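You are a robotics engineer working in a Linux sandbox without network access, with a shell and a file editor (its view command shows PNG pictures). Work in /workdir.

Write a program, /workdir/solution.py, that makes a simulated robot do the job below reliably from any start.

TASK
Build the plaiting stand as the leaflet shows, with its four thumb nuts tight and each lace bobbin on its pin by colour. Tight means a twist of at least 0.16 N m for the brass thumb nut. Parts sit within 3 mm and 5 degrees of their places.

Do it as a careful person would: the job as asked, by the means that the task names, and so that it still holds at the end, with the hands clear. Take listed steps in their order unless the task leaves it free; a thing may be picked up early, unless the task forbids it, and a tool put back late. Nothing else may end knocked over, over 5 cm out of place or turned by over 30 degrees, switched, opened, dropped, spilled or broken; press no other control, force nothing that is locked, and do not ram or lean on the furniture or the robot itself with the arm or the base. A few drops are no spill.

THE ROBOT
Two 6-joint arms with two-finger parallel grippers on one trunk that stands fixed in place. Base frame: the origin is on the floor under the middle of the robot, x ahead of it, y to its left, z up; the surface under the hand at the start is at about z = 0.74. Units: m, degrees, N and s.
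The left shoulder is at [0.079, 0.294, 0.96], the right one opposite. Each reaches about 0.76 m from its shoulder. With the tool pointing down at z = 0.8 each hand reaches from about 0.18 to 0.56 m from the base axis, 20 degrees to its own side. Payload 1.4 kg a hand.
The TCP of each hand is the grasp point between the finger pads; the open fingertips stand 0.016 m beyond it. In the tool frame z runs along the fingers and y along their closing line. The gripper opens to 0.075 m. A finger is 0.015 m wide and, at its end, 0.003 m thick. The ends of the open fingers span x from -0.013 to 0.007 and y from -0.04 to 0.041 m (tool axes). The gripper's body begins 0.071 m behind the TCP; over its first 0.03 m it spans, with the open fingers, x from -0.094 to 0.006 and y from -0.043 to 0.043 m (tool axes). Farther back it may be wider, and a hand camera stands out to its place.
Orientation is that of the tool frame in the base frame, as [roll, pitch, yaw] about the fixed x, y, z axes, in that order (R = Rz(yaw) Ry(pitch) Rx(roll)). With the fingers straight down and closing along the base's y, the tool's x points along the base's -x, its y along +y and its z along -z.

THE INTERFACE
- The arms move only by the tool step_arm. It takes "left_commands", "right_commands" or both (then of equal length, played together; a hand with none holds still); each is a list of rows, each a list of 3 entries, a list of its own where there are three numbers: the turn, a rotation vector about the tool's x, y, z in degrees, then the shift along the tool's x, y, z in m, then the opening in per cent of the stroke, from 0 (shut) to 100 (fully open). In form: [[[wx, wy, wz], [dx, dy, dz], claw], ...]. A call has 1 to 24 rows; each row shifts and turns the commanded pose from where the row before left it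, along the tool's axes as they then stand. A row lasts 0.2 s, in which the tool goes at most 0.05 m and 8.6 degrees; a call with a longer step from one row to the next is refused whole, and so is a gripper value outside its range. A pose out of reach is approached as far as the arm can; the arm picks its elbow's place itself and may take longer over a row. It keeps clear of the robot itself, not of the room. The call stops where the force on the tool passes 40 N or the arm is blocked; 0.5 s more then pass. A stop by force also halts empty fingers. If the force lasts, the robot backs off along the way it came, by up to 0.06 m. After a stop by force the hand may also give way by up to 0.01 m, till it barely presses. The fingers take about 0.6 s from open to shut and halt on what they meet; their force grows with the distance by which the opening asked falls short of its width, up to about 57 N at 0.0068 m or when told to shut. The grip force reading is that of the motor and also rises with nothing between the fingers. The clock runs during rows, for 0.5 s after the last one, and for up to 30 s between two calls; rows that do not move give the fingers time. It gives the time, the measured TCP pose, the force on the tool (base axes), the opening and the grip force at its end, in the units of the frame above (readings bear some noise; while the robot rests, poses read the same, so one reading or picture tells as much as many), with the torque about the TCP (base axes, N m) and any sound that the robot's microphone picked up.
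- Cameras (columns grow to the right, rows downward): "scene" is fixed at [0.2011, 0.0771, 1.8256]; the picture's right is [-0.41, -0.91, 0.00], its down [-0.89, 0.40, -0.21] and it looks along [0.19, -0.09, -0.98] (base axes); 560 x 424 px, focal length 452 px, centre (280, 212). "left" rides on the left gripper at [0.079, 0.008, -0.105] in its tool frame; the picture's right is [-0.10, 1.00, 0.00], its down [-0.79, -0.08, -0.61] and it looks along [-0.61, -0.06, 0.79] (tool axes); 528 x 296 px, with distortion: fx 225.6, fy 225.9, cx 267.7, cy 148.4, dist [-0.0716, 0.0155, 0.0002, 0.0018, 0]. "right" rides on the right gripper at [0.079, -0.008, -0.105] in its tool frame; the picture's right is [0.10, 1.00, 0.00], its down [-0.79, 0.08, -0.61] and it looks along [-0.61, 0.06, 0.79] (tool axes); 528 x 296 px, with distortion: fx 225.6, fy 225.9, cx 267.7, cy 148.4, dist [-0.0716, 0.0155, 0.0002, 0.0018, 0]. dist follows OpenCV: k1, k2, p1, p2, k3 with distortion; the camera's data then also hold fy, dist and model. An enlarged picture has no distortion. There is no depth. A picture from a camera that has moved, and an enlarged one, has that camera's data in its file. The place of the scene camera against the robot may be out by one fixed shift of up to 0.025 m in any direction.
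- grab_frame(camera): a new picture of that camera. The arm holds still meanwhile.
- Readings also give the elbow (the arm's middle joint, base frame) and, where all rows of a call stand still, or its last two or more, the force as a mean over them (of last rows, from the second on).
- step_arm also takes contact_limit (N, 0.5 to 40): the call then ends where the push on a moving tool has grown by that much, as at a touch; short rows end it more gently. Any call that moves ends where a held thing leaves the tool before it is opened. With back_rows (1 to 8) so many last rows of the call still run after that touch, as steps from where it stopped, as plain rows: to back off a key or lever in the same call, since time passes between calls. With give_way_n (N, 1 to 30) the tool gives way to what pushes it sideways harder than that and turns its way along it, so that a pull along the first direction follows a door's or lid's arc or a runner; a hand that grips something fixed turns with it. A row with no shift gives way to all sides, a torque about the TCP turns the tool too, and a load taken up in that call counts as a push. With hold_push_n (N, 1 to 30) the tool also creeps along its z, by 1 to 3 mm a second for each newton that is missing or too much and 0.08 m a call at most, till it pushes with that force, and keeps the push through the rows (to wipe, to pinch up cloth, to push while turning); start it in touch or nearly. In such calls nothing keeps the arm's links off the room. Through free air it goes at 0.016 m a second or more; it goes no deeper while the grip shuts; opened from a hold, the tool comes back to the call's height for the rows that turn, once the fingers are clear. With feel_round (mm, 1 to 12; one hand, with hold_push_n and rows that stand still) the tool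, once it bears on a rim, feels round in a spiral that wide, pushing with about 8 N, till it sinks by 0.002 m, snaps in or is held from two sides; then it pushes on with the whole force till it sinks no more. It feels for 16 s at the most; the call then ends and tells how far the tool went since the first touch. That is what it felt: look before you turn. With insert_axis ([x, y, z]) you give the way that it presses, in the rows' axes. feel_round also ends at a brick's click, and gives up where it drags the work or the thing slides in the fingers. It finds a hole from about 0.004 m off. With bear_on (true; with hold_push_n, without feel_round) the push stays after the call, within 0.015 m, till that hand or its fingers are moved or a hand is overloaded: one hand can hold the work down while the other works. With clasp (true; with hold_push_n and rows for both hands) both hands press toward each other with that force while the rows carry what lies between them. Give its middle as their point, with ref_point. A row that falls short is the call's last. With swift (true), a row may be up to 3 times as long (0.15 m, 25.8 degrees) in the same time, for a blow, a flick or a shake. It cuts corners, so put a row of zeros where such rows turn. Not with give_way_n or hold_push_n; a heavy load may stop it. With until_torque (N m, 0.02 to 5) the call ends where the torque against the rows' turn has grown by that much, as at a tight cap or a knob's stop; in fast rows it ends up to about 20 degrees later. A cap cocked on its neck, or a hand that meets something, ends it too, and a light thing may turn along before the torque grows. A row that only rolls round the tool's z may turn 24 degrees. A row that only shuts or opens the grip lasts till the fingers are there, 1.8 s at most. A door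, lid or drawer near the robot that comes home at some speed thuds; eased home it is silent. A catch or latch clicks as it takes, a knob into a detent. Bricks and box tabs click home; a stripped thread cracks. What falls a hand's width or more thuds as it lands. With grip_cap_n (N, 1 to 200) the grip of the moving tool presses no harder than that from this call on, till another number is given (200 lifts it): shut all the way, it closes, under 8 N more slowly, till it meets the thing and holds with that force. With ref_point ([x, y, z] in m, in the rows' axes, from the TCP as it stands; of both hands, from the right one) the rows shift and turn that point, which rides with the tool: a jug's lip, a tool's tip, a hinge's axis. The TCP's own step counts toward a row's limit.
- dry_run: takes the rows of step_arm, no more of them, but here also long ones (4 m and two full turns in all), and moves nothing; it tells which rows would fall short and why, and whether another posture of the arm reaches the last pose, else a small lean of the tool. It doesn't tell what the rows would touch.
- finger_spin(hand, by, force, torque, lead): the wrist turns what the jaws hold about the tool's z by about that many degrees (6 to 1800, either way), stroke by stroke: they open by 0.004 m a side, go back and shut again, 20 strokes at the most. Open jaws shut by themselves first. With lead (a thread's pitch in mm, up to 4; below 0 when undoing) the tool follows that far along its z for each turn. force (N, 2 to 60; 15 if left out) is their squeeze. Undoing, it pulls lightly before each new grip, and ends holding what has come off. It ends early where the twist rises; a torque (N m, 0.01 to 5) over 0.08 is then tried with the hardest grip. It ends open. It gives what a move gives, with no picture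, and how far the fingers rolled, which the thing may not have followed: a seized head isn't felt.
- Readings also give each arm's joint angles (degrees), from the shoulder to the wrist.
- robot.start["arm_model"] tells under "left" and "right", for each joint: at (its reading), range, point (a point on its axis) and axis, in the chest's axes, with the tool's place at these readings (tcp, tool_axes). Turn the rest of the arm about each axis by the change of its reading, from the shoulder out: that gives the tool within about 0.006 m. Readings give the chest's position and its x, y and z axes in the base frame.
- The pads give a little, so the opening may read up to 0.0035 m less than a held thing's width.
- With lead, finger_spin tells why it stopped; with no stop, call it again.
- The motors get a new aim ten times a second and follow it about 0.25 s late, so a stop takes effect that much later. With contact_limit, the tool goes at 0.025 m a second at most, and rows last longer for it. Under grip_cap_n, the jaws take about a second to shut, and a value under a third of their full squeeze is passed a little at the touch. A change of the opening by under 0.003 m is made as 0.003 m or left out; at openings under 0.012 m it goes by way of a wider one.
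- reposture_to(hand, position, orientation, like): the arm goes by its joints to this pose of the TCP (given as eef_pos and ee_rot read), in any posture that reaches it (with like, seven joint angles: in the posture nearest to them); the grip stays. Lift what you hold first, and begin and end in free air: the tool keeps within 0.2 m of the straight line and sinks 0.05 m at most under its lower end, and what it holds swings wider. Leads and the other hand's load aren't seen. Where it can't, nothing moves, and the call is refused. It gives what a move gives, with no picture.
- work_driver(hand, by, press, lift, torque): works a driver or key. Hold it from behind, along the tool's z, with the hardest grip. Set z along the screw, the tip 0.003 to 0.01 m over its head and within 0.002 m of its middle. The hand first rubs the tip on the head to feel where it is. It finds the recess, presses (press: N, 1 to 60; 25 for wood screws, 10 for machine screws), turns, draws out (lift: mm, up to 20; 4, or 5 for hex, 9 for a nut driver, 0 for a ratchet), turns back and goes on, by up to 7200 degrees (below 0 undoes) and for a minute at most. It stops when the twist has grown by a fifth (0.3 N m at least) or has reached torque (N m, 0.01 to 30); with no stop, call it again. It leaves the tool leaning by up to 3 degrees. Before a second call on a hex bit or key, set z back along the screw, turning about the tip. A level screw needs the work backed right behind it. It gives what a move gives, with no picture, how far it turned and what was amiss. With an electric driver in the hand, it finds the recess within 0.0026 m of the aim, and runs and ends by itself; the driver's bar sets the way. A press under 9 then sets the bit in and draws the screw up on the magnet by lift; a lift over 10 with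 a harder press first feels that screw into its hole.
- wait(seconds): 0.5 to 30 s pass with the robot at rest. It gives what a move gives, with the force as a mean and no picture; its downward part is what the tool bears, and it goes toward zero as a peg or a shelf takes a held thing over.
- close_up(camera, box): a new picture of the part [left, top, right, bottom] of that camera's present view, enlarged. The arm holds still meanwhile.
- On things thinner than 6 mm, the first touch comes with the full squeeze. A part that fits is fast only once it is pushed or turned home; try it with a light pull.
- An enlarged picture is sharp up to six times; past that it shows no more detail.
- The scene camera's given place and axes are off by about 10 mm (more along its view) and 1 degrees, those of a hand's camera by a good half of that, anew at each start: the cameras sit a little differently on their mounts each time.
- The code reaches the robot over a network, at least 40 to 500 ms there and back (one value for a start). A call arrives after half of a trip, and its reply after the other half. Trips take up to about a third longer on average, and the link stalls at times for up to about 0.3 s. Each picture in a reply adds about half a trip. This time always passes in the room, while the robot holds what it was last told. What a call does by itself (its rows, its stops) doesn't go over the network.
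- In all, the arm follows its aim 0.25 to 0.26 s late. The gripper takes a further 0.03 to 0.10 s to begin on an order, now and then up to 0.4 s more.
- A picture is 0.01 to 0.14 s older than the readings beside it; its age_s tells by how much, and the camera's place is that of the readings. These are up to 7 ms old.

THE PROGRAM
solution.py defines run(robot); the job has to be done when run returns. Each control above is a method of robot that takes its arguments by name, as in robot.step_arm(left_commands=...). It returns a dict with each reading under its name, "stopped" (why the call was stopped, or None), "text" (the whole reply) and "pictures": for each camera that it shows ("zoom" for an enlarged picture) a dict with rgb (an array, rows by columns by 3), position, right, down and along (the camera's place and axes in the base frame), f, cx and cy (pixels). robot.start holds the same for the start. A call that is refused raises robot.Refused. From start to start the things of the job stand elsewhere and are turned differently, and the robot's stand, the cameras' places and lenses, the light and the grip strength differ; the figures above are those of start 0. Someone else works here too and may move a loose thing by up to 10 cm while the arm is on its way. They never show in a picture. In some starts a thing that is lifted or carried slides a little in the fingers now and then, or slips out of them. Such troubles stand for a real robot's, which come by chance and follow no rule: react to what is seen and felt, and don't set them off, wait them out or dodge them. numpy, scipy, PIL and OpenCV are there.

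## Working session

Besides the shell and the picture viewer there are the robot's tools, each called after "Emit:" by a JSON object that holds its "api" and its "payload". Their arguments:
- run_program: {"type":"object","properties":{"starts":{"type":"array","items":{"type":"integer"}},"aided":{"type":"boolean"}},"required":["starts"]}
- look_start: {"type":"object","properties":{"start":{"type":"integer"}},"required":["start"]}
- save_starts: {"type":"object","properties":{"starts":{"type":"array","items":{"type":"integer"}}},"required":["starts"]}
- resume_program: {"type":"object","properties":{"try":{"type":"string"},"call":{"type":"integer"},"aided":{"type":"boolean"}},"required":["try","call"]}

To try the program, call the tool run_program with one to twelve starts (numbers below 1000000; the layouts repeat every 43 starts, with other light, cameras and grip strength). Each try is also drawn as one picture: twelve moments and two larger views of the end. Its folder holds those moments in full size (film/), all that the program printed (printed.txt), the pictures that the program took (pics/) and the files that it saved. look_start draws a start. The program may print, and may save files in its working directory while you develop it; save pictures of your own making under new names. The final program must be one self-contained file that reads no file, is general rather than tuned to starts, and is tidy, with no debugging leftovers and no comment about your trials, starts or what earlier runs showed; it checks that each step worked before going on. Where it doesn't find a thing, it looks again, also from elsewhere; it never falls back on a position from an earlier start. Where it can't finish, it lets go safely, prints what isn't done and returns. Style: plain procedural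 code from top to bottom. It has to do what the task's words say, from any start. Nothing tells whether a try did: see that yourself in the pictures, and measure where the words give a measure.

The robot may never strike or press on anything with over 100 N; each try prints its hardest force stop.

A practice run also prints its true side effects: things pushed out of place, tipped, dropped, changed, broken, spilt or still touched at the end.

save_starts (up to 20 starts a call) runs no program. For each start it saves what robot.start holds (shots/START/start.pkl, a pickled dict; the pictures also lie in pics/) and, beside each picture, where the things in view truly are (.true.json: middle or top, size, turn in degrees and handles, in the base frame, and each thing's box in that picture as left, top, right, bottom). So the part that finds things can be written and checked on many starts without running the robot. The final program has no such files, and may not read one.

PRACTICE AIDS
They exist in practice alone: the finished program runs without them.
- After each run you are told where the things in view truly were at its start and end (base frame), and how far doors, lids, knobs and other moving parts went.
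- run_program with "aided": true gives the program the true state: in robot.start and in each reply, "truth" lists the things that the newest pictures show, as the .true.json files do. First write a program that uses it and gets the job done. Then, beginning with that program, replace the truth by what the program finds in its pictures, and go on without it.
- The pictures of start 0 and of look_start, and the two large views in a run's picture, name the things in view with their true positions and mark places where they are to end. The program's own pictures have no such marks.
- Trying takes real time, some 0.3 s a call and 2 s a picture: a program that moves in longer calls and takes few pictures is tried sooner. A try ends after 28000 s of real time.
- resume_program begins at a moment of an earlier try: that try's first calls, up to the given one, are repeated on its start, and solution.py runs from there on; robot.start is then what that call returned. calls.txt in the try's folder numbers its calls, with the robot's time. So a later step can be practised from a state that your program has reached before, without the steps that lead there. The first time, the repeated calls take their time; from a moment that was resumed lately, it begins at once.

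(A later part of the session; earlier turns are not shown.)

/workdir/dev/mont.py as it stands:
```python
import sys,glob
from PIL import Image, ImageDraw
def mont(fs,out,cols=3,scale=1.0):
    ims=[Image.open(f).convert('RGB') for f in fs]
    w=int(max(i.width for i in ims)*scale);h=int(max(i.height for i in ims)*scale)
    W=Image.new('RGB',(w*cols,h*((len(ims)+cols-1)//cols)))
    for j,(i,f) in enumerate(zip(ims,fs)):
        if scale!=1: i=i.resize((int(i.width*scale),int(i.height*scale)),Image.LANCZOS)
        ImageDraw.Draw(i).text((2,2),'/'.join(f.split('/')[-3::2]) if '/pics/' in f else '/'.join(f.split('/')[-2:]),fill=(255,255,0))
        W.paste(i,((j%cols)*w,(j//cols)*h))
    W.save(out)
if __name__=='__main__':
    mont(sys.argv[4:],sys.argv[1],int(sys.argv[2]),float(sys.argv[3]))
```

```bash
cd /workdir/src; cat g_grip.py i_nuts.py j_job.py
```

```text
# ---------------------------------------------------------------- planning a grip

MARGIN = 5 * MM    # between an open finger and the part
HANDY = 45         # the cost of a move beyond which the part is better put down on the way


def grip_pose(k, tilt, height, side=1):
    """The tool's pose in the frame of a part that it holds with the fingers tilted."""
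    R = tool_pose(np.zeros(3), 0, tilt)[:3, :3]
    corner, other_corner = R @ TIP, R @ (TIP - [13 * MM, 0, 0])
    behind = np.interp(tilt, [-30, 0, 90], [6, 7.5, -7.5]) * MM
    return pose(R, [-behind - corner[0], side * k.aside, height - min(corner[2], other_corner[2])])


def turns(k, T):
    """The poses in which a part looks the same as at T."""
    return [T @ pose(rz(a)) for a in range(0, 360, 90 if k.square else 15)]


def like(k, T, model):
    """Of the poses in which a part looks the same as at T, the one nearest to model."""
    if k.flips and T[:3, 2] @ model[:3, 2] < 0:
        T = T @ pose(ry(180))
    spin = heading(model[:3, 0] @ T[:3, :3])
    return T @ pose(rz(90 * round(spin / 90) if k.square else spin))


def grips_for(k, start):
    """The cost, width and tool pose of each grip on a part; one that lies may also be held by its ends."""
    slope = 5 * round(lean(start) / 5)
    tilts = range(30, 136, 5) if is_lying(start) else range(-50 - slope, 81 + slope, 5)
    grips = [(abs(tilt - 10) / 3 + 4 * i, k.width, grip_pose(k, tilt, height, side))
             for tilt in tilts for i, height in enumerate(k.grips) for side in ((1, -1) if k.aside else (1,))]
    if is_lying(start) and k.flips:
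        grips += [(40 + abs(tilt - 10) / 3 + 4 * i, 2 * k.half, pose(rx(90) @ ry(-90)) @ grip_pose(k, tilt, height))
                  for tilt in range(-20, 41, 10) for i, height in enumerate((-4 * MM, 4.5 * MM))]
    return sorted(grips, key=lambda g: g[0])


def strain(hand, T, rise):
    """How awkward the tool pose T and the rise above it are for the arm; poses that have failed count as awkward."""
    left = slack(hand, T)
    if left.min() < 4 or (left := np.minimum(left, slack(hand, shift(z=rise) @ T))).min() < 4:
        return np.inf
    q, misses = joints(hand, T), [gap(T, X) for X in S.failed if length(T[:3, 3] - X[:3, 3]) < 0.03]
    return (max(0, 14 - left.min()) + max(0, 30 - left[2]) / 3 + max(0, q[0] - 62) + abs(q[4] - 90) / 6 + abs(q[5]) / 20
            + 20 * max(0, T[2, 2] + 0.6) + sum(np.interp(length(d[3:]) / DEG, [20, 45], [14, 0]) for d in misses))


def easiest(hand, part, poses, grip, world, opening, rise):
    """Of the poses of a part, the one at which the hand can best hold and see it, and its cost."""
    best = np.inf, None
    for cost, P in sorted(((strain(hand, P @ grip, rise), P) for P in poses), key=lambda o: o[0]):
        if cost < best[0] and all(room_around(hand, P @ grip, world, opening - d) > 0.4 * MM for d in (0, 2 * MARGIN)):
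            free = min(room_around(hand, shift(z=z) @ P @ grip, world, opening) for z in (5 * MM, 0.02))
            if free > 2.5 * MM:
                lifted = shift(z=0.012) @ P
                seen = unhidden(Record(eye=lifted @ grip @ ARM[hand].mount), part_balls(part.kind, lifted)[::5, :3], things(part))
                cost += 5 * max(0, 6.5 - free / MM) + 20 * (1 - seen.mean())
                if cost < best[0] and P[2, 3] < TOP_Z - 0.02:
                    cost += 10 * any(room_around(hand, shift(z=z) @ P @ grip, world, opening) < 4 * MM for z in (0.07, 0.11))
                best = min(best, (cost, P), key=lambda b: b[0])
    return best


def plan_move(part, start, goal_sets, rise, limit=np.inf):
    """The best hand and grip to take a part from the pose start to one of the poses of the first set that allows it."""
    k, world, takes = part.kind, solids(part), {}
    starts = turns(k, start)
    if k.flips and is_lying(start):
        starts = [P for P in starts + turns(k, start @ pose(ry(180))) if part.face is None or P[:3, 2] @ part.face > 0]
    for goals in filter(None, goal_sets):
        best = None
        for n, ((cost, width, grip), hand) in enumerate(itertools.product(grips_for(k, start), SIDE)):
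            bound, opening = best.cost if best else limit, min(width + 2 * MARGIN, STROKE)
            if cost >= bound or width != k.width and not is_lying(goals[0]):
                continue
            if n not in takes:
                takes[n] = easiest(hand, part, starts, grip, world, opening, 0.045)
            here, P = takes[n]
            if cost + here < bound:
                there, Q = easiest(hand, part, goals, grip, world, opening, rise)
                if cost + here + there < bound:
                    best = Record(cost=cost + here + there, part=part, hand=hand, grip=grip, start=P, goal=Q,
                                  width=width, opening=opening)
        if best:
            log("plan", k.name, best.hand, "tilt", round(np.arctan2(best.grip[0, 2], -best.grip[2, 2]) / DEG), "cost", round(best.cost, 1), "yaws", round(heading(best.start[:3, 0])), round(heading(best.goal[:3, 0])), "lean", round(lean(best.start)), round(lean(best.goal)), "width", best.width)  #DBG
            return best
    return None


# ---------------------------------------------------------------- picking up

def check_neighbours(part, pic):
    """Follows the loose parts that the picture should show, and forgets those that are gone."""
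    for other in [p for p in S.parts if p.seat is None and p is not part and p.kind.radius < 0.05 and not p.kind.square]:
        cover, rim = things(other), part_balls(other.kind, other.T)[:, :3]
        if inside(pic, pixels(pic, rim), 8).all() and unhidden(pic, rim + 2 * MM * UP, cover + pic.hands).mean() > 0.9:
            T, share = measure(other.kind, other.T, pic, cover, 0.008)
            if share < 0.4:
                log("   gone:", other.kind.name, other.T[:3, 3], share)  #DBG
                forget(other)
            elif share > 0.6 and length(T[:3, 3] - other.T[:3, 3]) > 3 * MM:
                other.T = T


def inspect(plan):
    """Measures the part from just above its grip. Returns whether the plan still holds."""
    part, k, hand = plan.part, plan.part.kind, plan.hand
    take_turn(hand)
    S.failed.append(plan.start @ plan.grip)
    travel(hand, shift(z=0.04) @ plan.start @ plan.grip, plan.opening)
    count, wide = len(S.parts), snap(hand, plan.start[:3, 3], 0.3)
    close = snap(hand, plan.start[:3, 3], close_width(k))
    T, share = measure(k, plan.start, close, things(part), 0.012)
    T = like(k, T, plan.start)
    log("inspect", k.name, round(share, 2), (gap(T, plan.start) / np.repeat([MM, DEG], 3)).round(1))  #DBG
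    show("inspect_" + k.name, [wide, close], [(k.shape, T)], things(part))  #DBG
    if share < (0.62 if k.name == "top" else 0.45):
        forget(part)
    else:
        S.failed.pop()
        tint = tint_of(k, T, close, things(part))
        part.T, part.tint = T, part.tint if tint is None else tint
    check_neighbours(part, wide)
    moved = gap(T, plan.start)
    plan.start = T
    if len(S.parts) < count:
        search([k for k in KINDS.values() if missing(k)], part.T[:3, 3], rounds=0)
        return False
    roomy = room(hand, T @ plan.grip) > 2 and room_around(hand, T @ plan.grip, solids(part), plan.opening) > 0
    return length(moved[:3]) < (0.015 if roomy else 4 * MM) and length(moved[3:]) < (10 if roomy else 4) * DEG


def squared(k, hold, grip):
    """The part's pose in the tool as the closed jaws centre and align it."""
    planned = inv(grip)
    d = gap(hold, planned)
    return nudge(planned, d * [1, 0, 1, 0, 1, 0])


def take(plan):
    """Grips the part and lifts it clear."""
    k, hand, arm = plan.part.kind, plan.hand, ARM[plan.hand]
    goal = plan.start @ plan.grip
    S.failed.append(goal)
    if glide(hand, shift(z=0.012) @ goal, 0.012) or settle(hand, shift(z=0.012) @ goal, 2 * MM, 3 * MM) > 4 * MM or glide(hand, goal, 0.004):
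        raise Trouble(f"the way to the {k.name} is blocked")
    settle(hand, goal, 1.2 * MM, 1.0 * MM, 3)
    before = tool(hand)
    log("   at grip", (gap(before, goal) / np.repeat([MM, DEG], 3)).round(1))  #DBG
    if before[2, 3] - goal[2, 3] > 5 * MM:
        raise Trouble(f"the fingers do not get round the {k.name}")
    stand_still(hand, 1, 0.0)
    log("   closed", arm.gap, S.reply[hand + "_grip_force"], (gap(tool(hand), before) / np.repeat([MM, DEG], 3)).round(1))  #DBG
    if abs(arm.gap + 1.5 * MM - plan.width) > 3.5 * MM or length(gap(tool(hand), before)[:2]) > 3.2 * MM:
        stand_still(hand, 1, plan.opening)
        raise Trouble(f"the {k.name} is not well between the fingers")
    S.failed.pop()
    arm.part, arm.plan, arm.held = plan.part, plan, arm.gap
    arm.hold = squared(k, inv(tool(hand)) @ plan.start, plan.grip)
    glide(hand, shift(z=0.03) @ tool(hand), 0.006)


# ---------------------------------------------------------------- tightening the thumb nuts

NUT_OPENING = 0.035
SNUG, TIGHT = 0.15, 0.28    # N m as read, which includes the wrist's friction


def round_nut(nut, grip, yaw):
    return pose(rz(yaw), nut.T[:3, 3]) @ grip


def plan_strokes(nut):
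    """The hand, grip and yaws of the widest clockwise stroke round a nut."""
    world, best = solids(nut), None
    for tilt, hand in itertools.product(range(15, 56, 5), sorted(SIDE, key=lambda h: length(nut.T[:3, 3] - ARM[h].base))):
        grip = shift(-3 * MM) @ grip_pose(nut.kind, tilt, -1.5 * MM)

        def possible(yaw):
            T = round_nut(nut, grip, yaw)
            return (min(room(hand, T), room(hand, shift(z=0.02) @ T)) > 7 and joints(hand, T)[2] > 42
                    and room_around(hand, T, world, NUT_OPENING) > 3 * MM)

        if best and best.worth >= 120 - tilt:
            break
        for usable, yaws in itertools.groupby(bearing(hand, nut.T[:3, 3]) + np.arange(80, -81, -5), possible):
            yaws = list(yaws)
            worth = min(yaws[0] - yaws[-1], 120) - tilt
            if usable and len(yaws) > 4 and (best is None or worth > best.worth):
                spare = max(0, (yaws[0] - yaws[-1] - 120) / 2)
                best = Record(worth=worth, hand=hand, grip=grip, first=yaws[0] - spare, last=yaws[-1] + spare)
                best.tilt = tilt  #DBG
    if best is None:
        raise Trouble("a thumb nut is out of reach for turning")
    log("strokes", best.hand, best.tilt, round(best.first), round(best.last))  #DBG
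    return best


def arc(nut, plan, first, last, down=0.0):
    poses = [shift(z=-down) @ round_nut(nut, plan.grip, yaw) for yaw in np.linspace(first, last, 25)]
    return eased(plan.hand, poses, 0.047)


def twist(hand):
    """The torque by which the nut resists a clockwise turn."""
    return S.reply[hand + "_moment"][2]


def stroke(nut, plan, down):
    """Grips the nut and turns it, in small steps once it resists. Returns the yaw reached and whether it is tight."""
    hand, arm = plan.hand, ARM[plan.hand]
    stopped = drive(hand, arc(nut, plan, plan.first, plan.last, down), 0.0, free=False, until_torque=SNUG)
    yaw = plan.first - (plan.first - heading(-tool(hand)[:3, 0]) + 30) % 360 + 30
    log("   stroke", round(yaw), (np.r_[gap(tool(hand), round_nut(nut, plan.grip, yaw))[:3] @ rz(yaw)] / MM).round(1), S.reply[hand + "_force"], twist(hand), arm.gap, S.reply["time_s"])  #DBG
    twists = []
    while stopped and yaw > plan.last + 3 and arm.gap > 0.015 and (len(twists) < 5 or max(twists[-2:]) > 0.1):
        yaw -= 3
        drive(hand, [round_nut(nut, plan.grip, yaw)], free=False)
        twists.append(twist(hand))
        log("      step", round(yaw), twists[-1], arm.gap)  #DBG
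        if len(twists) > 1 and min(twists[-2:]) > TIGHT - 0.04 and twists[-1] > TIGHT:
            return yaw, True
    if not 0.015 < arm.gap < 0.024:
        raise Trouble("the nut is not between the fingers")
    return yaw, False


def tighten(nut):
    """Runs the nut down its stud and tightens it, stroke by stroke."""
    plan = plan_strokes(nut)
    hand, start = plan.hand, lambda: round_nut(nut, plan.grip, plan.first)
    take_turn(hand)
    travel(hand, shift(z=0.03) @ start(), NUT_OPENING)
    view_stand(hand, nut.T[:3, 3], 3.0)
    glide(hand, start(), 0.005)
    for n in range(int(5000 / (plan.first - plan.last))):
        if n % 4 == 1:
            view_stand(hand, nut.T[:3, 3], 3.0)
        settle(hand, start(), 2.5 * MM, 2 * MM, 2)
        yaw, tight = stroke(nut, plan, 2 * MM if n < 4 else 0.0)
        if tight:
            drive(hand, [round_nut(nut, plan.grip, yaw + 6)], free=False)
            stand_still(hand, 1, NUT_OPENING)
            glide(hand, shift(z=0.04) @ tool(hand), 0.008)
            confirm(nut, hand)
            nut.tight = True
            return
        drive(hand, arc(nut, plan, yaw, plan.first), NUT_OPENING)
    glide(hand, shift(z=0.04) @ tool(hand), 0.008)
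    reject(nut)


# ---------------------------------------------------------------- the job

def colour_of(bobbin):
    bobbins = of_kind("bobbin")
    _, pins = linear_sum_assignment([[hue_gap(b.tint, c) for c in PIN_COLOURS] for b in bobbins])
    return next(PIN_COLOURS[n] for b, n in zip(bobbins, pins) if b is bobbin)


def parts_for(seat):
    return [p for p in loose(seat.kind.name) if seat.colour is None or colour_of(p) == seat.colour]


def is_done(seat):
    part = part_on(seat)
    return part is not None and (not seat.rest or part.tight)


def open_seats():
    """The seats still to be filled, in the leaflet's order; among those of one step the far ones come first."""
    steps = [s.kind.name for s in SEATS]
    far = lambda s: min(length(place_of(s)[:2, 3] - arm.base[:2]) for arm in ARM.values())
    return sorted((s for s in SEATS if not is_done(s)), key=lambda s: (steps.index(s.kind.name), s.p[2], -far(s)))


def next_seat(part):
    return next(s for s in open_seats() if any(p is part for p in parts_for(s)))


def with_tower(planner, *given):
    """What a planner finds once the legs and the top are in its way."""
    S.keep_off.append((TOWER, S.foot))
    result = planner(*given)
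    S.keep_off.pop()
    return result


def grip_cost(part):
    plan = plan_move(part, part.T, [turns(part.kind, part.T)], 0.045)
    return plan.cost / 2 if plan else 2 * HANDY


def plan_clearing():
    """A move for a part that the stand would shut in, to be made while that is still low."""
    for part in loose("nut") + loose("guide") + loose("bobbin"):
        if length(part.T[:2, 3] - S.foot[:2, 3]) < 0.23 and (later := with_tower(grip_cost, part)) > 25:
            if grip_cost(part) < later - 15:
                if plan := plan_move(part, part.T, with_tower(relay_goals, part, next_seat(part)), 0.04):
                    return plan
    return None


def best_move(parts, seat):
    """The best plan for bringing one of the parts to the seat, and whether it leads there directly."""
    best = None
    for part in parts:
        if (lean(part.T) < 35 or seat.kind.name == "leg") and not is_upside_down(part):
            best = plan_seating(part, part.T, seat, best.cost if best else np.inf) or best
    if best is None or best.cost > HANDY:
        for plan in filter(None, (plan_relay(part, seat) for part in parts)):
            if best is None or plan.cost < best.cost - 10:
                return plan, False
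    return best and (best, True)


def choose(seat):
    """The next move toward filling the seat; a part that lies on the stand comes first, and so does one in the way."""
    if S.dropped is not None or not parts_for(seat):
        search([k for k in KINDS.values() if missing(k)], S.dropped)
        S.dropped = None
    parts = parts_for(seat)
    if not parts:
        raise Trouble(f"a {seat.kind.name} is not to be found")
    if seat.kind.name == "leg" and len(parts) == 4 and (plan := plan_clearing()):
        return plan, False
    strays = [p for p in parts if floor_under(p.T[:3, 3]) > BOARD_Z]
    if move := best_move(strays, seat) or best_move(parts, seat):
        return move
    part = parts[0]
    for other in [p for p in S.parts if p.seat is None and not p.kind.square and 0 < length(p.T[:3, 3] - part.T[:3, 3]) < 0.07]:
        if plan := plan_relay(other, next_seat(other)):
            return plan, False
    if not part.kind.square:
        lose(part, part.T[:3, 3])
    raise Trouble(f"no way is open to take a {seat.kind.name}")


def fetch(seat):
    """One move of a part: onto the seat, or to a better place on the board."""
    plan, direct = choose(seat)
    if direct and seat.kind.name == "top":
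        view_before_top(plan, seat)
    if inspect(plan) and (not direct or any(p is plan.part for p in parts_for(seat))):
        take(plan)
        if direct:
            set_down(plan, seat)
        else:
            put_down(plan.hand, plan.goal)


def free_hands():
    """Leaves both hands empty: a held part goes back to where it came from, a lost one is noted."""
    for hand, arm in ARM.items():
        if arm.part and holds(hand):
            try:
                put_down(hand, arm.plan.start)
            except Trouble as trouble:
                print("Putting back:", trouble)
        if arm.part and not holds(hand):
            lose(arm.part, in_hand(hand)[:3, 3])
            arm.part = None
        if not arm.part and arm.opening < 5 * MM:
            arm.aim = arm.read.copy()
            stand_still(hand, 1, arm.gap + 2 * MARGIN)


def work_on(seat):
    """Fills the seat, beginning anew where a step does not work."""
    deadline = S.reply["time_s"] + 1400
    for _ in range(20):
        if S.reply["time_s"] > deadline:
            break
        if overtime(): break  #DBG
        try:
            if part_on(seat) is None:
                fetch(seat)
            if part_on(seat) and seat.rest:
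                checkpoint("placed_nut")  #DBG
                tighten(part_on(seat))
            if is_done(seat):
                checkpoint("set_" + seat.kind.name)  #DBG
                return
        except (Trouble, S.robot.Refused) as trouble:
            print("Trying again:", trouble)
            log("TROUBLE", trouble)  #DBG
            checkpoint("trouble")  #DBG
            free_hands()
    raise Trouble(f"a {seat.kind.name} could not be fitted")


def check_stand():
    """Looks once more at the parts on the top; those that are not on their seats count as lost."""
    centre = np.r_[S.foot[:2, 3], TOP_Z]
    views = (try_to_see(centre + 0.035 * UP, 0.24, aside=aside, slant=10) for aside in (0, 40, -40))
    if not (hand := next(filter(None, views), None)):
        raise Trouble("the stand cannot be seen")
    view_stand(hand, centre, 3.0)
    parts = [p for p in seated() if p.kind.name in ("guide", "bobbin")]
    for part in [p for p in parts if abs(height_seen(p, snap(hand, p.T[:3, 3], close_width(p.kind)))) > 2.5 * MM]:
        confirm(part)


def build():
    """Fills all seats and checks the result, taking up again what has come off meanwhile."""
    for _ in range(3):
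        while open_seats():
            work_on(open_seats()[0])
        try:
            return check_stand()
        except Trouble as trouble:
            print("Trying again:", trouble)
    raise Trouble("the finished stand does not pass its check")


def withdraw():
    """Lets go of what the hands hold and parks them."""
    for step in (free_hands, lambda: take_turn("left"), lambda: take_turn("right")):
        try:
            step()
        except (Trouble, S.robot.Refused) as trouble:
            print("While withdrawing:", trouble)


def run(robot):
    robot = Counted(robot)  #DBG
    if restore(robot.robot): return resume()  #DBG
    begin(robot)
    try:
        calibrate()
        survey()
        checkpoint("survey")  #DBG
        build()
        print("The stand is built.")
    except (Trouble, robot.Refused) as trouble:
        print("Stopped:", trouble)
        print("Not done:", ", ".join(" ".join(filter(None, (s.colour, s.kind.name))) for s in SEATS if not is_done(s)))
    withdraw()
```

View /workdir/runs/042_start21/film.png

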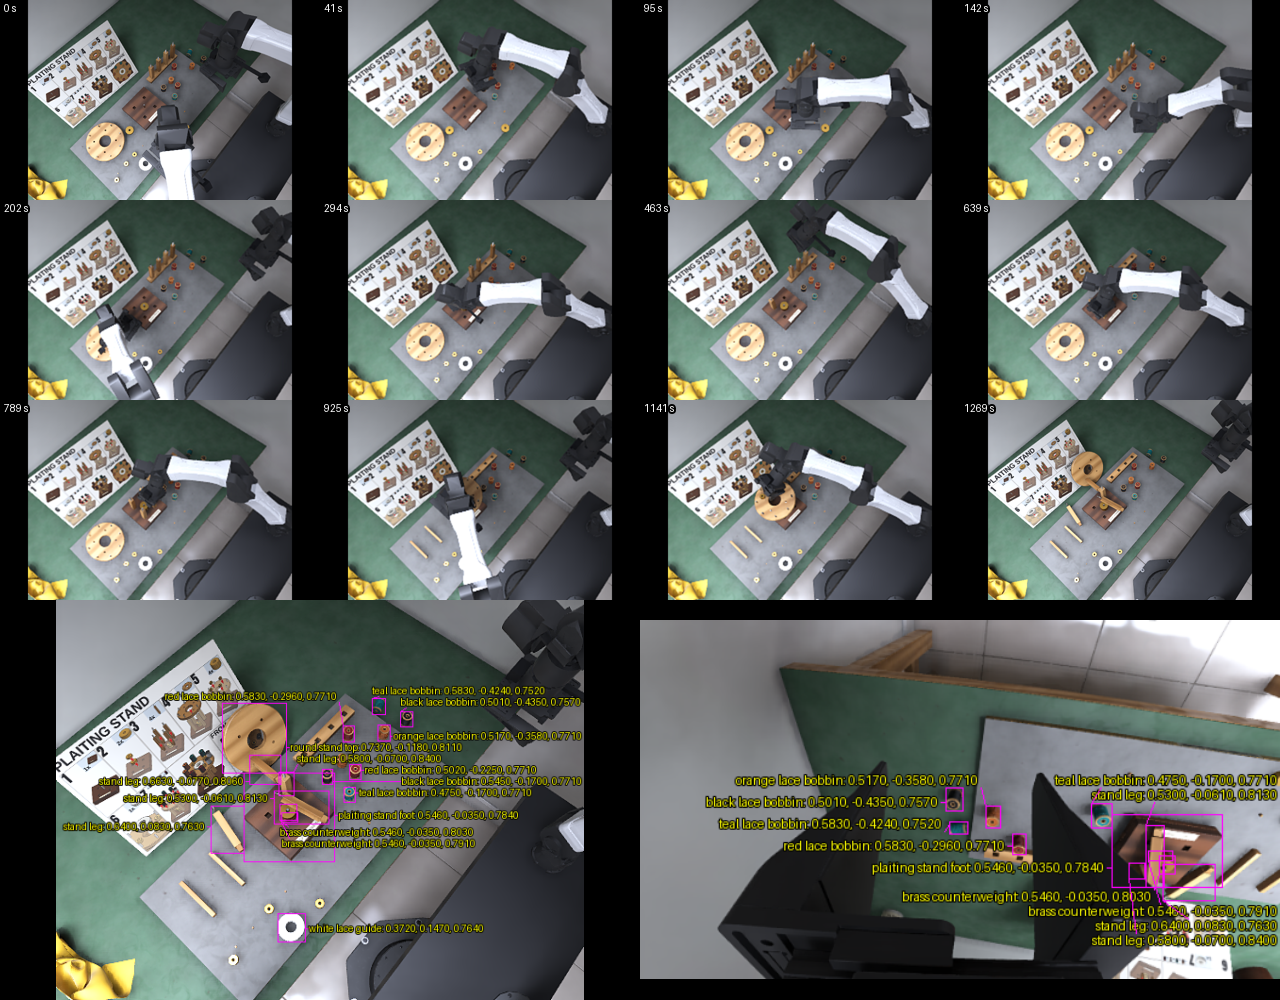

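```bash
cd /workdir/runs/042_start21; grep -n "" log.txt | sed -n '/plan top/,$p' | cut -c1-200 | head -190
```

```text
680:plan top left tilt 35 cost 14.5 yaws 0 0 lean 0 0 width 0.059500000000000004
681:   stand 3.0 0.74 0.57 [ 0.03 -0.49 -0.08  0.03 -0.08  0.06]
682:   [214_stand t=809.5]
683:inspect top 0.8 [-0.7  3.7 -0.1  0.1 -0.   0.1]
684:   [215_inspect_top t=813.2]
685:      settle [ 2.1 -2.7  6.7 -0.3 -0.9 -0.2]
686:      settle [ 1.7 -1.3  5.1 -0.2 -0.6  0. ]
687:      settle [ 0.9 -0.8  2.5 -0.1 -0.3  0.1]
688:   at grip [-1.  -0.5 -0.1  0.1  0.3  0. ]
689:   closed 0.0598 50.5 [ 0.2  0.3 -0.  -0.1 -0.   0.1]
690:   hold 0.7 0.88 [ 0.8  -0.01  0.3  -0.19 -0.07  0.25]
691:   [216_hold t=832.9]
692:== checkpoint hover_top: call 480 t=834.6 wall=15:43:46 cpu=131
693:   attempt 0 [ 4.1 -1.4 -1.5] offset [0. 0. 0.] drift [-1.4  2.  -5.8  1.2  1.  -0.6] [2.6, -1.2, -0.6] 837.9
694:   sink [ 5.8 -2.1 21.2] [2.8, -2.0, 0.3]
695:   hold 0.74 0.88 [ 0.08  0.02 -0.03 -0.04 -0.03  0.2 ]
696:   [217_hold t=839.0]
697:      seen [ 5.7 -2.1 -2.8]
698:   attempt 1 [ 2.3 -1.2  1.6] offset [ 0.6 -0.3  0. ] drift [ 0.5  1.4 -5.8  1.2  1.  -0.6] [2.7, -2.2, 1.0] 842.8
699:   hold 0.76 0.88 [-0.02  0.06 -0.1   0.05 -0.06  0.13]
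700:   [218_hold t=842.8]
701:      seen [ 2.3 -1.2  1.7]
702:   attempt 2 [0.4 0.4 1.2] offset [-0.6  0.3  0. ] drift [ 1.   1.2 -5.8  1.2  1.  -0.6] [1.7, -1.0, 1.1] 846.6
703:   hold 0.79 0.89 [ 0.02  0.04  0.    0.09 -0.03  0.14]
704:   [219_hold t=846.6]
705:      seen [0.3 0.5 1.2]
706:   attempt 3 [ 1.5 -1.1  1.3] offset [-1.5  0.6  0. ] drift [ 1.   1.3 -5.8  1.2  1.  -0.6] [2.5, -1.4, 1.3] 850.4
707:   hold 0.8 0.89 [-0.01  0.03 -0.06  0.08 -0.    0.11]
708:   [220_hold t=850.4]
709:      seen [ 1.5 -1.1  1.3]
710:   attempt 4 [-0.9  0.9  1.5] offset [-1.5  0.6  0. ] drift [ 1.9  0.8 -5.8  1.2  1.  -0.6] [2.4, -1.2, 1.1] 854.2
711:   hold 0.8 0.89 [-0.01 -0.   -0.02  0.06 -0.07  0.09]
712:   [221_hold t=854.2]
713:      seen [-0.8  0.9  1.6]
714:   attempt 5 [-3.4  2.4  0.6] offset [-2.1  0.6  0. ] drift [ 1.8  1.  -5.8  1.2  1.  -0.6] [1.5, -0.1, 0.8] 858.0
715:   sink [-3.2  2.7 26.2] [3.6, -1.3, 0.8]
716:   hold 0.8 0.89 [ 0.01 -0.01  0.02  0.05  0.01  0.05]
717:   [222_hold t=859.1]
718:      seen [-3.2  2.7  2.2]
719:   attempt 6 [ 0.1 -0.5  1.5] offset [-2.1  0.6  0. ] drift [ 0.9  2.1 -5.8  1.2  1.  -0.6] [1.7, -1.3, 0.6] 862.9
720:   hold 0.79 0.89 [ 0.03 -0.    0.04  0.02 -0.06  0.01]
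721:   [223_hold t=862.9]
722:      seen [ 0.2 -0.5  1.4]
723:   attempt 7 [-1.2  0.7  1.3] offset [-2.1  0.6  0. ] drift [ 1.5  1.7 -5.8  1.2  1.  -0.6] [2.1, -1.2, 1.4] 866.7
724:   sink [-0.2  1.1 26.8] [1.8, -0.1, 0.6]
725:   hold 0.8 0.89 [-0.08 -0.   -0.05  0.01 -0.15  0.  ]
726:   [224_hold t=867.8]
727:      seen [-0.2  1.1  2.9]
728:   attempt 8 [-0.8 -0.   1.6] offset [-2.1  0.6  0. ] drift [ 1.6  2.2 -5.8  1.2  1.  -0.6] [2.0, -2.5, 2.5] 871.6
729:   sink [ 0.4 -0.5 27.3] [2.9, -1.3, 1.3]
730:   hold 0.7 0.89 [-1.77 -0.13 -2.18 -0.08  0.27  0.03]
731:   [225_hold t=872.8]
732:      seen [ 0.5 -0.5  2.8]
733:   attempt 9 [ 1.2 -0.6  1.4] offset [-2.1  0.6  0. ] drift [ 2.   2.  -5.8  1.2  1.  -0.6] [3.0, -1.7, 1.8] 876.6
734:   sink [ 1.9 -1.1 27.1] [2.9, -0.5, 0.0]
735:   hold 0.62 0.89 [-1.66 -0.12 -2.15 -0.08  0.28  0.05]
736:   [226_hold t=877.7]
737:      seen [ 1.9 -1.1  2.7]
738:   hold 0.79 0.88 [-0.28  0.   -0.54  0.1  -0.41 -0.02]
739:   [227_hold t=885.6]
740:== checkpoint hover_top: call 510 t=887.3 wall=15:47:27 cpu=133
741:   attempt 0 [ 6.7 -2.8  1.7] offset [0. 0. 0.] drift [ 0.1  2.3 -2.7  0.8  0.6 -0.3] [2.1, -0.5, 0.2] 890.6
742:   hold 0.8 0.89 [-0.16 -0.04 -0.13  0.04 -0.15 -0.03]
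743:   [228_hold t=890.6]
744:      seen [ 6.8 -2.9  1.9]
745:   attempt 1 [ 2.4 -0.8  1.2] offset [-0.6  0.3  0. ] drift [ 2.5  1.3 -2.7  0.8  0.6 -0.3] [2.6, -0.9, 0.6] 894.4
746:   hold 0.78 0.89 [-0.03 -0.03  0.02  0.02 -0.06 -0.  ]
747:   [229_hold t=894.4]
748:      seen [ 2.5 -0.9  1.2]
749:   attempt 2 [ 1.8 -1.3  1.9] offset [-0.6  0.3  0. ] drift [ 3.6  1.  -2.7  0.8  0.6 -0.3] [4.0, -2.4, 1.4] 898.2
750:   hold 0.79 0.89 [-0.02 -0.02  0.01  0.01 -0.02 -0.01]
751:   [230_hold t=898.2]
752:      seen [ 1.8 -1.3  1.9]
753:   attempt 3 [ 0.2 -0.6  1.5] offset [-0.6  0.3  0. ] drift [ 4.4  0.5 -2.7  0.8  0.6 -0.3] [2.7, -0.8, 0.6] 902.0
754:   hold 0.78 0.89 [-0.   -0.01  0.01 -0.   -0.03  0.01]
755:   [231_hold t=902.0]
756:      seen [ 0.2 -0.6  1.5]
757:   attempt 4 [ 2.5 -0.8  2.1] offset [-1.2  0.6  0. ] drift [ 4.7  0.3 -2.7  0.8  0.6 -0.3] [2.9, -1.2, 1.4] 905.8
758:   hold 0.78 0.89 [ 0.01 -0.01  0.03  0.01  0.02 -0.01]
759:   [232_hold t=905.8]
760:      seen [ 2.5 -0.8  2.1]
761:   attempt 5 [-1.5  0.2  1.5] offset [-1.2  0.6  0. ] drift [ 5.9 -0.1 -2.7  0.8  0.6 -0.3] [1.6, -1.6, 0.6] 909.6
762:   hold 0.77 0.89 [-0.01  0.   -0.02  0.01 -0.05 -0.01]
763:   [233_hold t=909.6]
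764:      seen [-1.5  0.2  1.5]
765:   attempt 6 [ 1.8 -1.7  1.9] offset [-0.6  0.6  0. ] drift [ 5.6 -0.1 -2.7  0.8  0.6 -0.3] [3.4, -1.9, 1.7] 913.4
766:   hold 0.79 0.89 [-0.   -0.01  0.01 -0.    0.02  0.  ]
767:   [234_hold t=913.4]
768:      seen [ 1.8 -1.7  1.9]
769:   attempt 7 [ 0.3 -0.1  1.7] offset [-0.6  0.6  0. ] drift [ 6.3 -0.9 -2.7  0.8  0.6 -0.3] [3.3, -1.7, 2.1] 917.2
770:   hold 0.78 0.89 [-0.   -0.   -0.    0.   -0.03  0.  ]
771:   [235_hold t=917.2]
772:      seen [ 0.3 -0.1  1.7]
773:   attempt 8 [-2.5  2.1  1.7] offset [-2.4  1.2  0. ] drift [ 6.6 -1.  -2.7  0.8  0.6 -0.3] [2.9, -2.7, 0.7] 921.0
774:   hold 0.79 0.89 [-0.01  0.01 -0.    0.01 -0.01 -0.01]
775:   [236_hold t=921.0]
776:      seen [-2.5  2.1  1.7]
777:   attempt 9 [-0.9 -0.   1.6] offset [-1.2  0.9  0. ] drift [ 6.3 -0.5 -2.7  0.8  0.6 -0.3] [2.6, -1.5, 1.4] 924.8
778:   hold 0.78 0.89 [-0.01 -0.01 -0.    0.   -0.01  0.01]
779:   [237_hold t=924.8]
780:      seen [-0.9 -0.   1.6]
781:TROUBLE the top does not go onto its seat
782:== checkpoint trouble: call 532 t=928.2 wall=15:49:59 cpu=135
783:plan top left tilt 40 cost 24.1 yaws 0 -90 lean 0 0 width 0.059500000000000004
784:   held up [ 6.3 -1.8 14.2 -0.9 -2.2  0.3] []
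785:TROUBLE the left hand did not get through
786:== checkpoint trouble: call 540 t=950.2 wall=15:50:26 cpu=137
787:plan top left tilt 40 cost 24.1 yaws 0 -90 lean 0 0 width 0.059500000000000004
788:   stand 3.0 0.73 0.35 [ 0.94 -1.53  0.38 -0.05  0.08 -0.13]
789:   [238_stand t=955.1]
790:   held up [ 8.8 -5.9 15.1 -1.1 -2.1 -0.3] []
791:TROUBLE the left hand did not get through
792:== checkpoint trouble: call 546 t=963.0 wall=15:50:43 cpu=138
793:plan top left tilt 35 cost 33.3 yaws -90 -90 lean 0 0 width 0.059500000000000004
794:   stand 3.0 0.75 0.48 [ 0.73 -0.29 -0.06 -0.05  0.03 -0.06]
795:   [239_stand t=972.1]
796:inspect top 0.74 [ 5.   0.7  0.1 -0.   0.2  0.4]
797:   [240_inspect_top t=975.4]
798:      settle [ 5.4 -2.6  7.7 -0.3 -1.7 -0.2]
799:      settle [ 2.3 -1.8  3.9 -0.2 -0.6  0.1]
800:      settle [ 1.9 -1.6  3.4 -0.2 -0.6 -0.1]
801:      settle [ 2.9 -1.9  3.8 -0.2 -0.4 -0.1]
802:      settle [ 3.1 -0.8  3.  -0.2 -0.4 -0.1]
803:      settle [ 1.4 -1.  -0.5 -0.2 -0.3  0.1]
804:   at grip [ 0.6 -1.  -0.6 -0.1 -0.1  0.1]
805:   closed 0.06 51.4 [-0.2  0.5  0.1 -0.   0.1  0. ]
806:   hold 0.75 0.73 [ 0.31 -0.06 -0.66 -0.06 -0.2   0.07]
807:   [241_hold t=999.2]
808:== checkpoint hover_top: call 567 t=1000.9 wall=15:51:44 cpu=141
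809:   attempt 0 [ 3.2 -0.8 -0.5] offset [0. 0. 0.] drift [-1.7  3.1 -6.6  1.4  1.3  0.3] [2.9, -1.1, 0.0] 1004.2
810:   hold 0.79 0.73 [ 0.16 -0.05 -0.37 -0.01  0.02  0.02]
811:   [242_hold t=1004.2]
812:      seen [ 3.1 -0.4 -0.3]
813:   attempt 1 [ 1.8 -0.7 -0.9] offset [0. 0. 0.] drift [-0.6  2.9 -6.6  1.4  1.3  0.3] [4.1, -1.8, 0.6] 1008.1
814:   hold 0.8 0.72 [ 0.09 -0.03 -0.09 -0.01  0.03  0.01]
815:   [243_hold t=1008.1]
816:      seen [ 1.8 -0.6 -0.9]
817:   attempt 2 [-0.   0.3  0.8] offset [0. 0. 0.] drift [ 0.   2.8 -6.6  1.4  1.3  0.3] [2.8, -0.4, 0.7] 1011.9
818:   hold 0.79 0.72 [ 0.03 -0.01 -0.03 -0.   -0.01  0.01]
819:   [244_hold t=1011.9]
820:      seen [-0.   0.3  0.8]
821:   attempt 3 [ 1.9 -0.1  1. ] offset [ 0.  -0.6  0. ] drift [-0.1  2.9 -6.6  1.4  1.3  0.3] [3.5, -2.3, -0.2] 1015.6
822:   hold 0.8 0.72 [ 0.01 -0.01 -0.02  0.01 -0.01  0.  ]
823:   [245_hold t=1015.6]
824:      seen [ 1.9 -0.1  1. ]
825:   attempt 4 [-0.1  0.6  1. ] offset [-0.6  1.2  0. ] drift [ 0.4  3.2 -6.6  1.4  1.3  0.3] [2.1, -2.0, 0.1] 1019.4
826:   hold 0.8 0.72 [ 0.01 -0.    0.02  0.   -0.    0.01]
827:   [246_hold t=1019.4]
828:      seen [-0.1  0.6  1. ]
829:   attempt 5 [0.  1.9 1.1] offset [-0.9  2.1  0. ] drift [ 0.5  3.1 -6.6  1.4  1.3  0.3] [2.5, -1.5, 0.0] 1023.2
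830:   hold 0.79 0.72 [-0.   -0.   -0.03  0.02 -0.02 -0.  ]
831:   [247_hold t=1023.2]
832:      seen [0.  2.  1.1]
833:   attempt 6 [-0.4  2.3  1.6] offset [-1.2  2.1  0. ] drift [ 0.7  3.1 -6.6  1.4  1.3  0.3] [2.9, -2.1, 1.3] 1027.0
834:   hold 0.8 0.72 [ 0.01 -0.    0.04 -0.   -0.    0.01]
835:   [248_hold t=1027.0]
836:      seen [-0.4  2.3  1.6]
837:   attempt 7 [-1.9  2.3 -7.3] offset [ 0.  -0.9  0. ] drift [ 0.8  3.3 -6.6  1.4  1.3  0.3] [-0.4, -0.5, -2.6] 1030.8
838:   sink [-4.7  4.4  4.7] [4.3, -1.4, -1.2]
839:   sink [-4.9  4.1  2.6] [1.1, -0.5, -1.0]
840:   sink [-5.   3.7  3.4] [3.1, -1.9, -2.2]
841:   stand 2.0 0.65 0.74 [-0.58  2.55 -0.6   0.01 -0.06  0.25]
842:   [249_stand t=1039.0]
843:   in place? top 0.71 0.65 [-0.1  0.1 -0.1 -0.  -0.1  0.1]
844:   [250_placed t=1039.0]
845:== checkpoint set_top: call 590 t=1040.8 wall=15:54:07 cpu=143
846:plan nut right tilt 40 cost 11.6 yaws 60 30 lean 0 0 width 0.021
847:plan nut right tilt 40 cost 11.2 yaws 60 30 lean 0 0 width 0.021
848:inspect nut 0.88 [-0.5 -1.5 -0.2 -0.   0.  -0. ]
849:   [251_inspect_nut t=1058.0]
850:      settle [-0.8  0.8  6.   0.1 -0.3  0. ]
851:      settle [-0.5  0.7  3.8  0.  -0.2 -0. ]
852:      settle [ 0.9  0.9  3.7  0.2 -0.3 -0.1]
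853:      settle [-0.9 -0.9 -1.  -0.3  0.1 -0.1]
854:      settle [ 1.3  0.6  1.8 -0.1 -0.2 -0.1]
855:   at grip [-0.5  0.1 -0.6 -0.1  0.2 -0.1]
856:   closed 0.0184 51.2 [-0.2  0.5  0.  -0.  -0.2  0. ]
857:   stand 3.0 0.61 0.54 [-2.67  0.47  1.2   0.06 -0.06  0.06]
858:   [252_stand t=1081.5]
859:   hold 0.63 0.67 [-0.   -0.07  0.17 -0.02  0.02  0.01]
860:   [253_hold t=1081.5]
861:== checkpoint hover_nut: call 610 t=1083.7 wall=15:55:15 cpu=150
862:   attempt 0 [ 2.3  1.4 -0.7] offset [0. 0. 0.] drift [-1.  -1.1 -6.1 -0.1  1.   0.1] [1.0, 0.3, 1.6] 1087.0
863:   stand 1.0 0.6 0.58 [-0.33  0.01 -0.18 -0.   -0.   -0.03]
864:   [254_stand t=1087.0]
865:   hold 0.67 0.68 [-0.02 -0.03  0.15 -0.01  0.12  0.01]
866:   [255_hold t=1087.0]
867:      seen [ 2.8  1.4 -0.7]
868:      thread 2.0 4.1
869:   attempt 1 [ 0.3 -1.   0.4] offset [0. 0. 0.] drift [-0.2 -0.6 -6.1 -0.1  1.   0.1] [1.7, 0.3, 0.5] 1091.3
```

```bash
cd /workdir/runs/042_start21; grep -n "" log.txt | sed -n '869,960p' | cut -c1-200; ls dbg | sed -n '250,290p' | tr '\n' ' '
```

```text
869:   attempt 1 [ 0.3 -1.   0.4] offset [0. 0. 0.] drift [-0.2 -0.6 -6.1 -0.1  1.   0.1] [1.7, 0.3, 0.5] 1091.3
870:   stand 1.0 0.54 0.56 [-0.02 -0.53 -0.23  0.    0.    0.  ]
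871:   [256_stand t=1091.3]
872:   hold 0.71 0.68 [-0.1  -0.02  0.15 -0.01  0.11  0.01]
873:   [257_hold t=1091.3]
874:      seen [ 0.5 -0.4  0.6]
875:      thread -1.1 4.5
876:   attempt 2 [-1.1  0.1  1.1] offset [-0.9 -0.3 -0. ] drift [-0.2 -1.  -6.1 -0.1  1.   0.1] [-0.1, -0.6, -0.5] 1095.5
877:   stand 1.0 0.58 0.56 [-0.11 -0.36 -0.25 -0.   -0.    0.06]
878:   [258_stand t=1095.5]
879:   hold 0.69 0.68 [-0.07 -0.02  0.19 -0.01  0.13  0.  ]
880:   [259_hold t=1095.5]
881:      seen [-0.8  0.5  1.3]
882:      thread -1.9 5.0
883:   attempt 3 [-1.7 -1.5 -3.6] offset [-1.2 -0.9 -0. ] drift [-0.4 -0.9 -6.1 -0.1  1.   0.1] [-2.0, -0.6, -0.4] 1099.7
884:   stand 1.0 0.61 0.53 [ 0.22 -0.05 -0.09 -0.    0.    0.02]
885:   [260_stand t=1099.7]
886:   hold 0.73 0.67 [-0.1  -0.02  0.18 -0.    0.12  0.  ]
887:   [261_hold t=1099.7]
888:      seen [-1.8 -1.4 -3.5]
889:      thread -2.3 0.3
890:   stand 2.0 0.55 0.52 [-0.21 -0.48 -0.04  0.    0.06  0.05]
891:   [262_stand t=1105.2]
892:   in place? nut 0.53 0.99 [ 0.2 -0.2  0.1 -0.   0.1 -0. ]
893:   [263_placed t=1105.2]
894:== checkpoint placed_nut: call 627 t=1106.9 wall=15:56:46 cpu=151
895:strokes right 45 80 -15
896:   stand 3.0 0.23 0.52 [-1.22  0.13  0.29  0.   -0.03  0.53]
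897:   [264_stand t=1111.2]
898:   stand 4.0 0.24 0.52 [ 0.59 -0.88 -2.21 -0.03  0.06 -0.75]
899:   [265_stand t=1111.2]
900:   seek stand 0.36 [ 11.9  77.6   0.5  -0.    0.  -36.5]
901:   [266_seek t=1111.2]
902:TROUBLE the stand is not where it was
903:== checkpoint trouble: call 631 t=1114.1 wall=15:57:06 cpu=154
904:== checkpoint placed_nut: call 632 t=1115.4 wall=15:57:08 cpu=154
905:strokes right 45 80 -15
906:   stand 3.0 0.22 0.53 [ 2.93 -0.67 -0.85 -0.01  0.07 -0.41]
907:   [267_stand t=1117.5]
908:   stand 4.0 0.23 0.54 [ 8.45  2.5   2.24 -0.01  0.14 -0.31]
909:   [268_stand t=1117.5]
910:   seek stand 0.36 [ 15.3  90.2  -0.4  -0.    0.  -37.7]
911:   [269_seek t=1117.5]
912:TROUBLE the stand is not where it was
913:== checkpoint trouble: call 636 t=1120.4 wall=15:57:21 cpu=156
914:== checkpoint placed_nut: call 637 t=1121.6 wall=15:57:23 cpu=156
915:strokes right 45 80 -15
916:   stand 3.0 0.29 0.64 [ 5.94  4.79  2.21 -0.04  0.1  -0.11]
917:   [270_stand t=1124.7]
918:   stand 4.0 0.51 0.64 [10.7   3.44  2.84  0.02  0.15  0.2 ]
919:   [271_stand t=1124.7]
920:      settle [ 0.7  2.4 -6.5  0.2  0.5  0. ]
921:   stroke -16 [ 3.5  2.7 12.1] [-3.4, -2.6, -0.5] 0.06 0.0186 1135.6
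922:   stand 3.0 0.08 0.5 [ 1.46  1.54 -2.17 -0.03 -0.11 -0.11]
923:   [272_stand t=1140.7]
924:   stand 4.0 0.11 0.49 [-0.41 -1.87 -3.86 -0.   -0.13 -0.4 ]
925:   [273_stand t=1140.7]
926:   seek stand 0.28 [-107.6  125.3   -2.8   -0.1   -0.2    1.8]
927:   [274_seek t=1140.7]
928:TROUBLE the stand is not where it was
929:== checkpoint trouble: call 646 t=1143.5 wall=15:59:17 cpu=159
930:== checkpoint placed_nut: call 647 t=1144.7 wall=15:59:18 cpu=159
931:strokes right 50 80 -15
932:   held up [-11.7  -2.8 -29.7  -2.1   5.1   0.2] []
933:TROUBLE the right hand did not get through
934:== checkpoint trouble: call 650 t=1149.8 wall=15:59:42 cpu=160
935:== checkpoint placed_nut: call 651 t=1151.1 wall=15:59:48 cpu=160
936:strokes right 50 80 -15
937:   held up [-13.   -3.3 -25.6  -2.6   5.2  -0.2] []
938:TROUBLE the right hand did not get through
939:== checkpoint trouble: call 654 t=1156.9 wall=16:00:15 cpu=161
940:== checkpoint placed_nut: call 655 t=1158.1 wall=16:00:20 cpu=161
941:strokes right 50 80 -15
942:   held up [-11.5  -4.1 -23.1  -2.7   4.4  -0.5] []
943:TROUBLE the right hand did not get through
944:== checkpoint trouble: call 658 t=1164.0 wall=16:00:46 cpu=162
945:== checkpoint placed_nut: call 659 t=1165.2 wall=16:00:51 cpu=162
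946:strokes right 50 80 -15
947:   held up [-15.9  -5.4 -36.7  -3.5   6.8  -0.3] []
948:TROUBLE the right hand did not get through
949:== checkpoint trouble: call 662 t=1171.0 wall=16:01:17 cpu=163
950:== checkpoint placed_nut: call 663 t=1172.2 wall=16:01:22 cpu=163
951:strokes right 50 80 -15
952:   held up [-12.7  -3.9 -27.8  -2.7   5.3  -0.2] []
953:TROUBLE the right hand did not get through
954:== checkpoint trouble: call 666 t=1178.0 wall=16:01:49 cpu=163
955:== checkpoint placed_nut: call 667 t=1179.2 wall=16:01:54 cpu=163
956:strokes right 50 80 -15
957:   held up [-11.8  -3.9 -22.1  -2.3   4.9  -0.1] []
958:TROUBLE the right hand did not get through
959:== checkpoint trouble: call 670 t=1185.1 wall=16:02:21 cpu=164
960:== checkpoint placed_nut: call 671 t=1186.3 wall=16:02:26 cpu=164
125_hold.pkl 126_stand.jpg 126_stand.pkl 127_placed.jpg 127_placed.pkl 128_inspect_leg.jpg 128_inspect_leg.pkl 129_stand.jpg 129_stand.pkl 130_hold.jpg 130_hold.pkl 131_stand.jpg 131_stand.pkl 132_hold.jpg 132_hold.pkl 133_stand.jpg 133_stand.pkl 134_hold.jpg 134_hold.pkl 135_stand.jpg 135_stand.pkl 136_hold.jpg 136_hold.pkl 137_stand.jpg 137_stand.pkl 138_hold.jpg 138_hold.pkl 139_stand.jpg 139_stand.pkl 140_hold.jpg 140_hold.pkl 141_stand.jpg 141_stand.pkl 142_hold.jpg 142_hold.pkl 143_stand.jpg 143_stand.pkl 144_hold.jpg 144_hold.pkl 145_stand.jpg 145_stand.pkl 
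```

```bash
cat /tmp/mont.py; python3 /tmp/mont.py 042_start21 262 263 264 266 267 271 272 274
```

```text
import sys,glob
from PIL import Image, ImageDraw
run=sys.argv[1]; ims=[]
for n in sys.argv[2:]:
    f=glob.glob(f'/workdir/runs/{run}/dbg/{int(n):03d}_*.jpg')[0]; im=Image.open(f)
    for k in range(im.width//528):
        c=im.crop((528*k,0,528*k+528,296)); ImageDraw.Draw(c).text((4,4),f.split('/')[-1],fill=(255,255,0)); ims.append(c)
cols=2 if len(ims)<7 else 3
w=Image.new('RGB',(528*cols,296*((len(ims)+cols-1)//cols)))
for i,im in enumerate(ims): w.paste(im,(528*(i%cols),296*(i//cols)))
w.save('/tmp/v.png')
```

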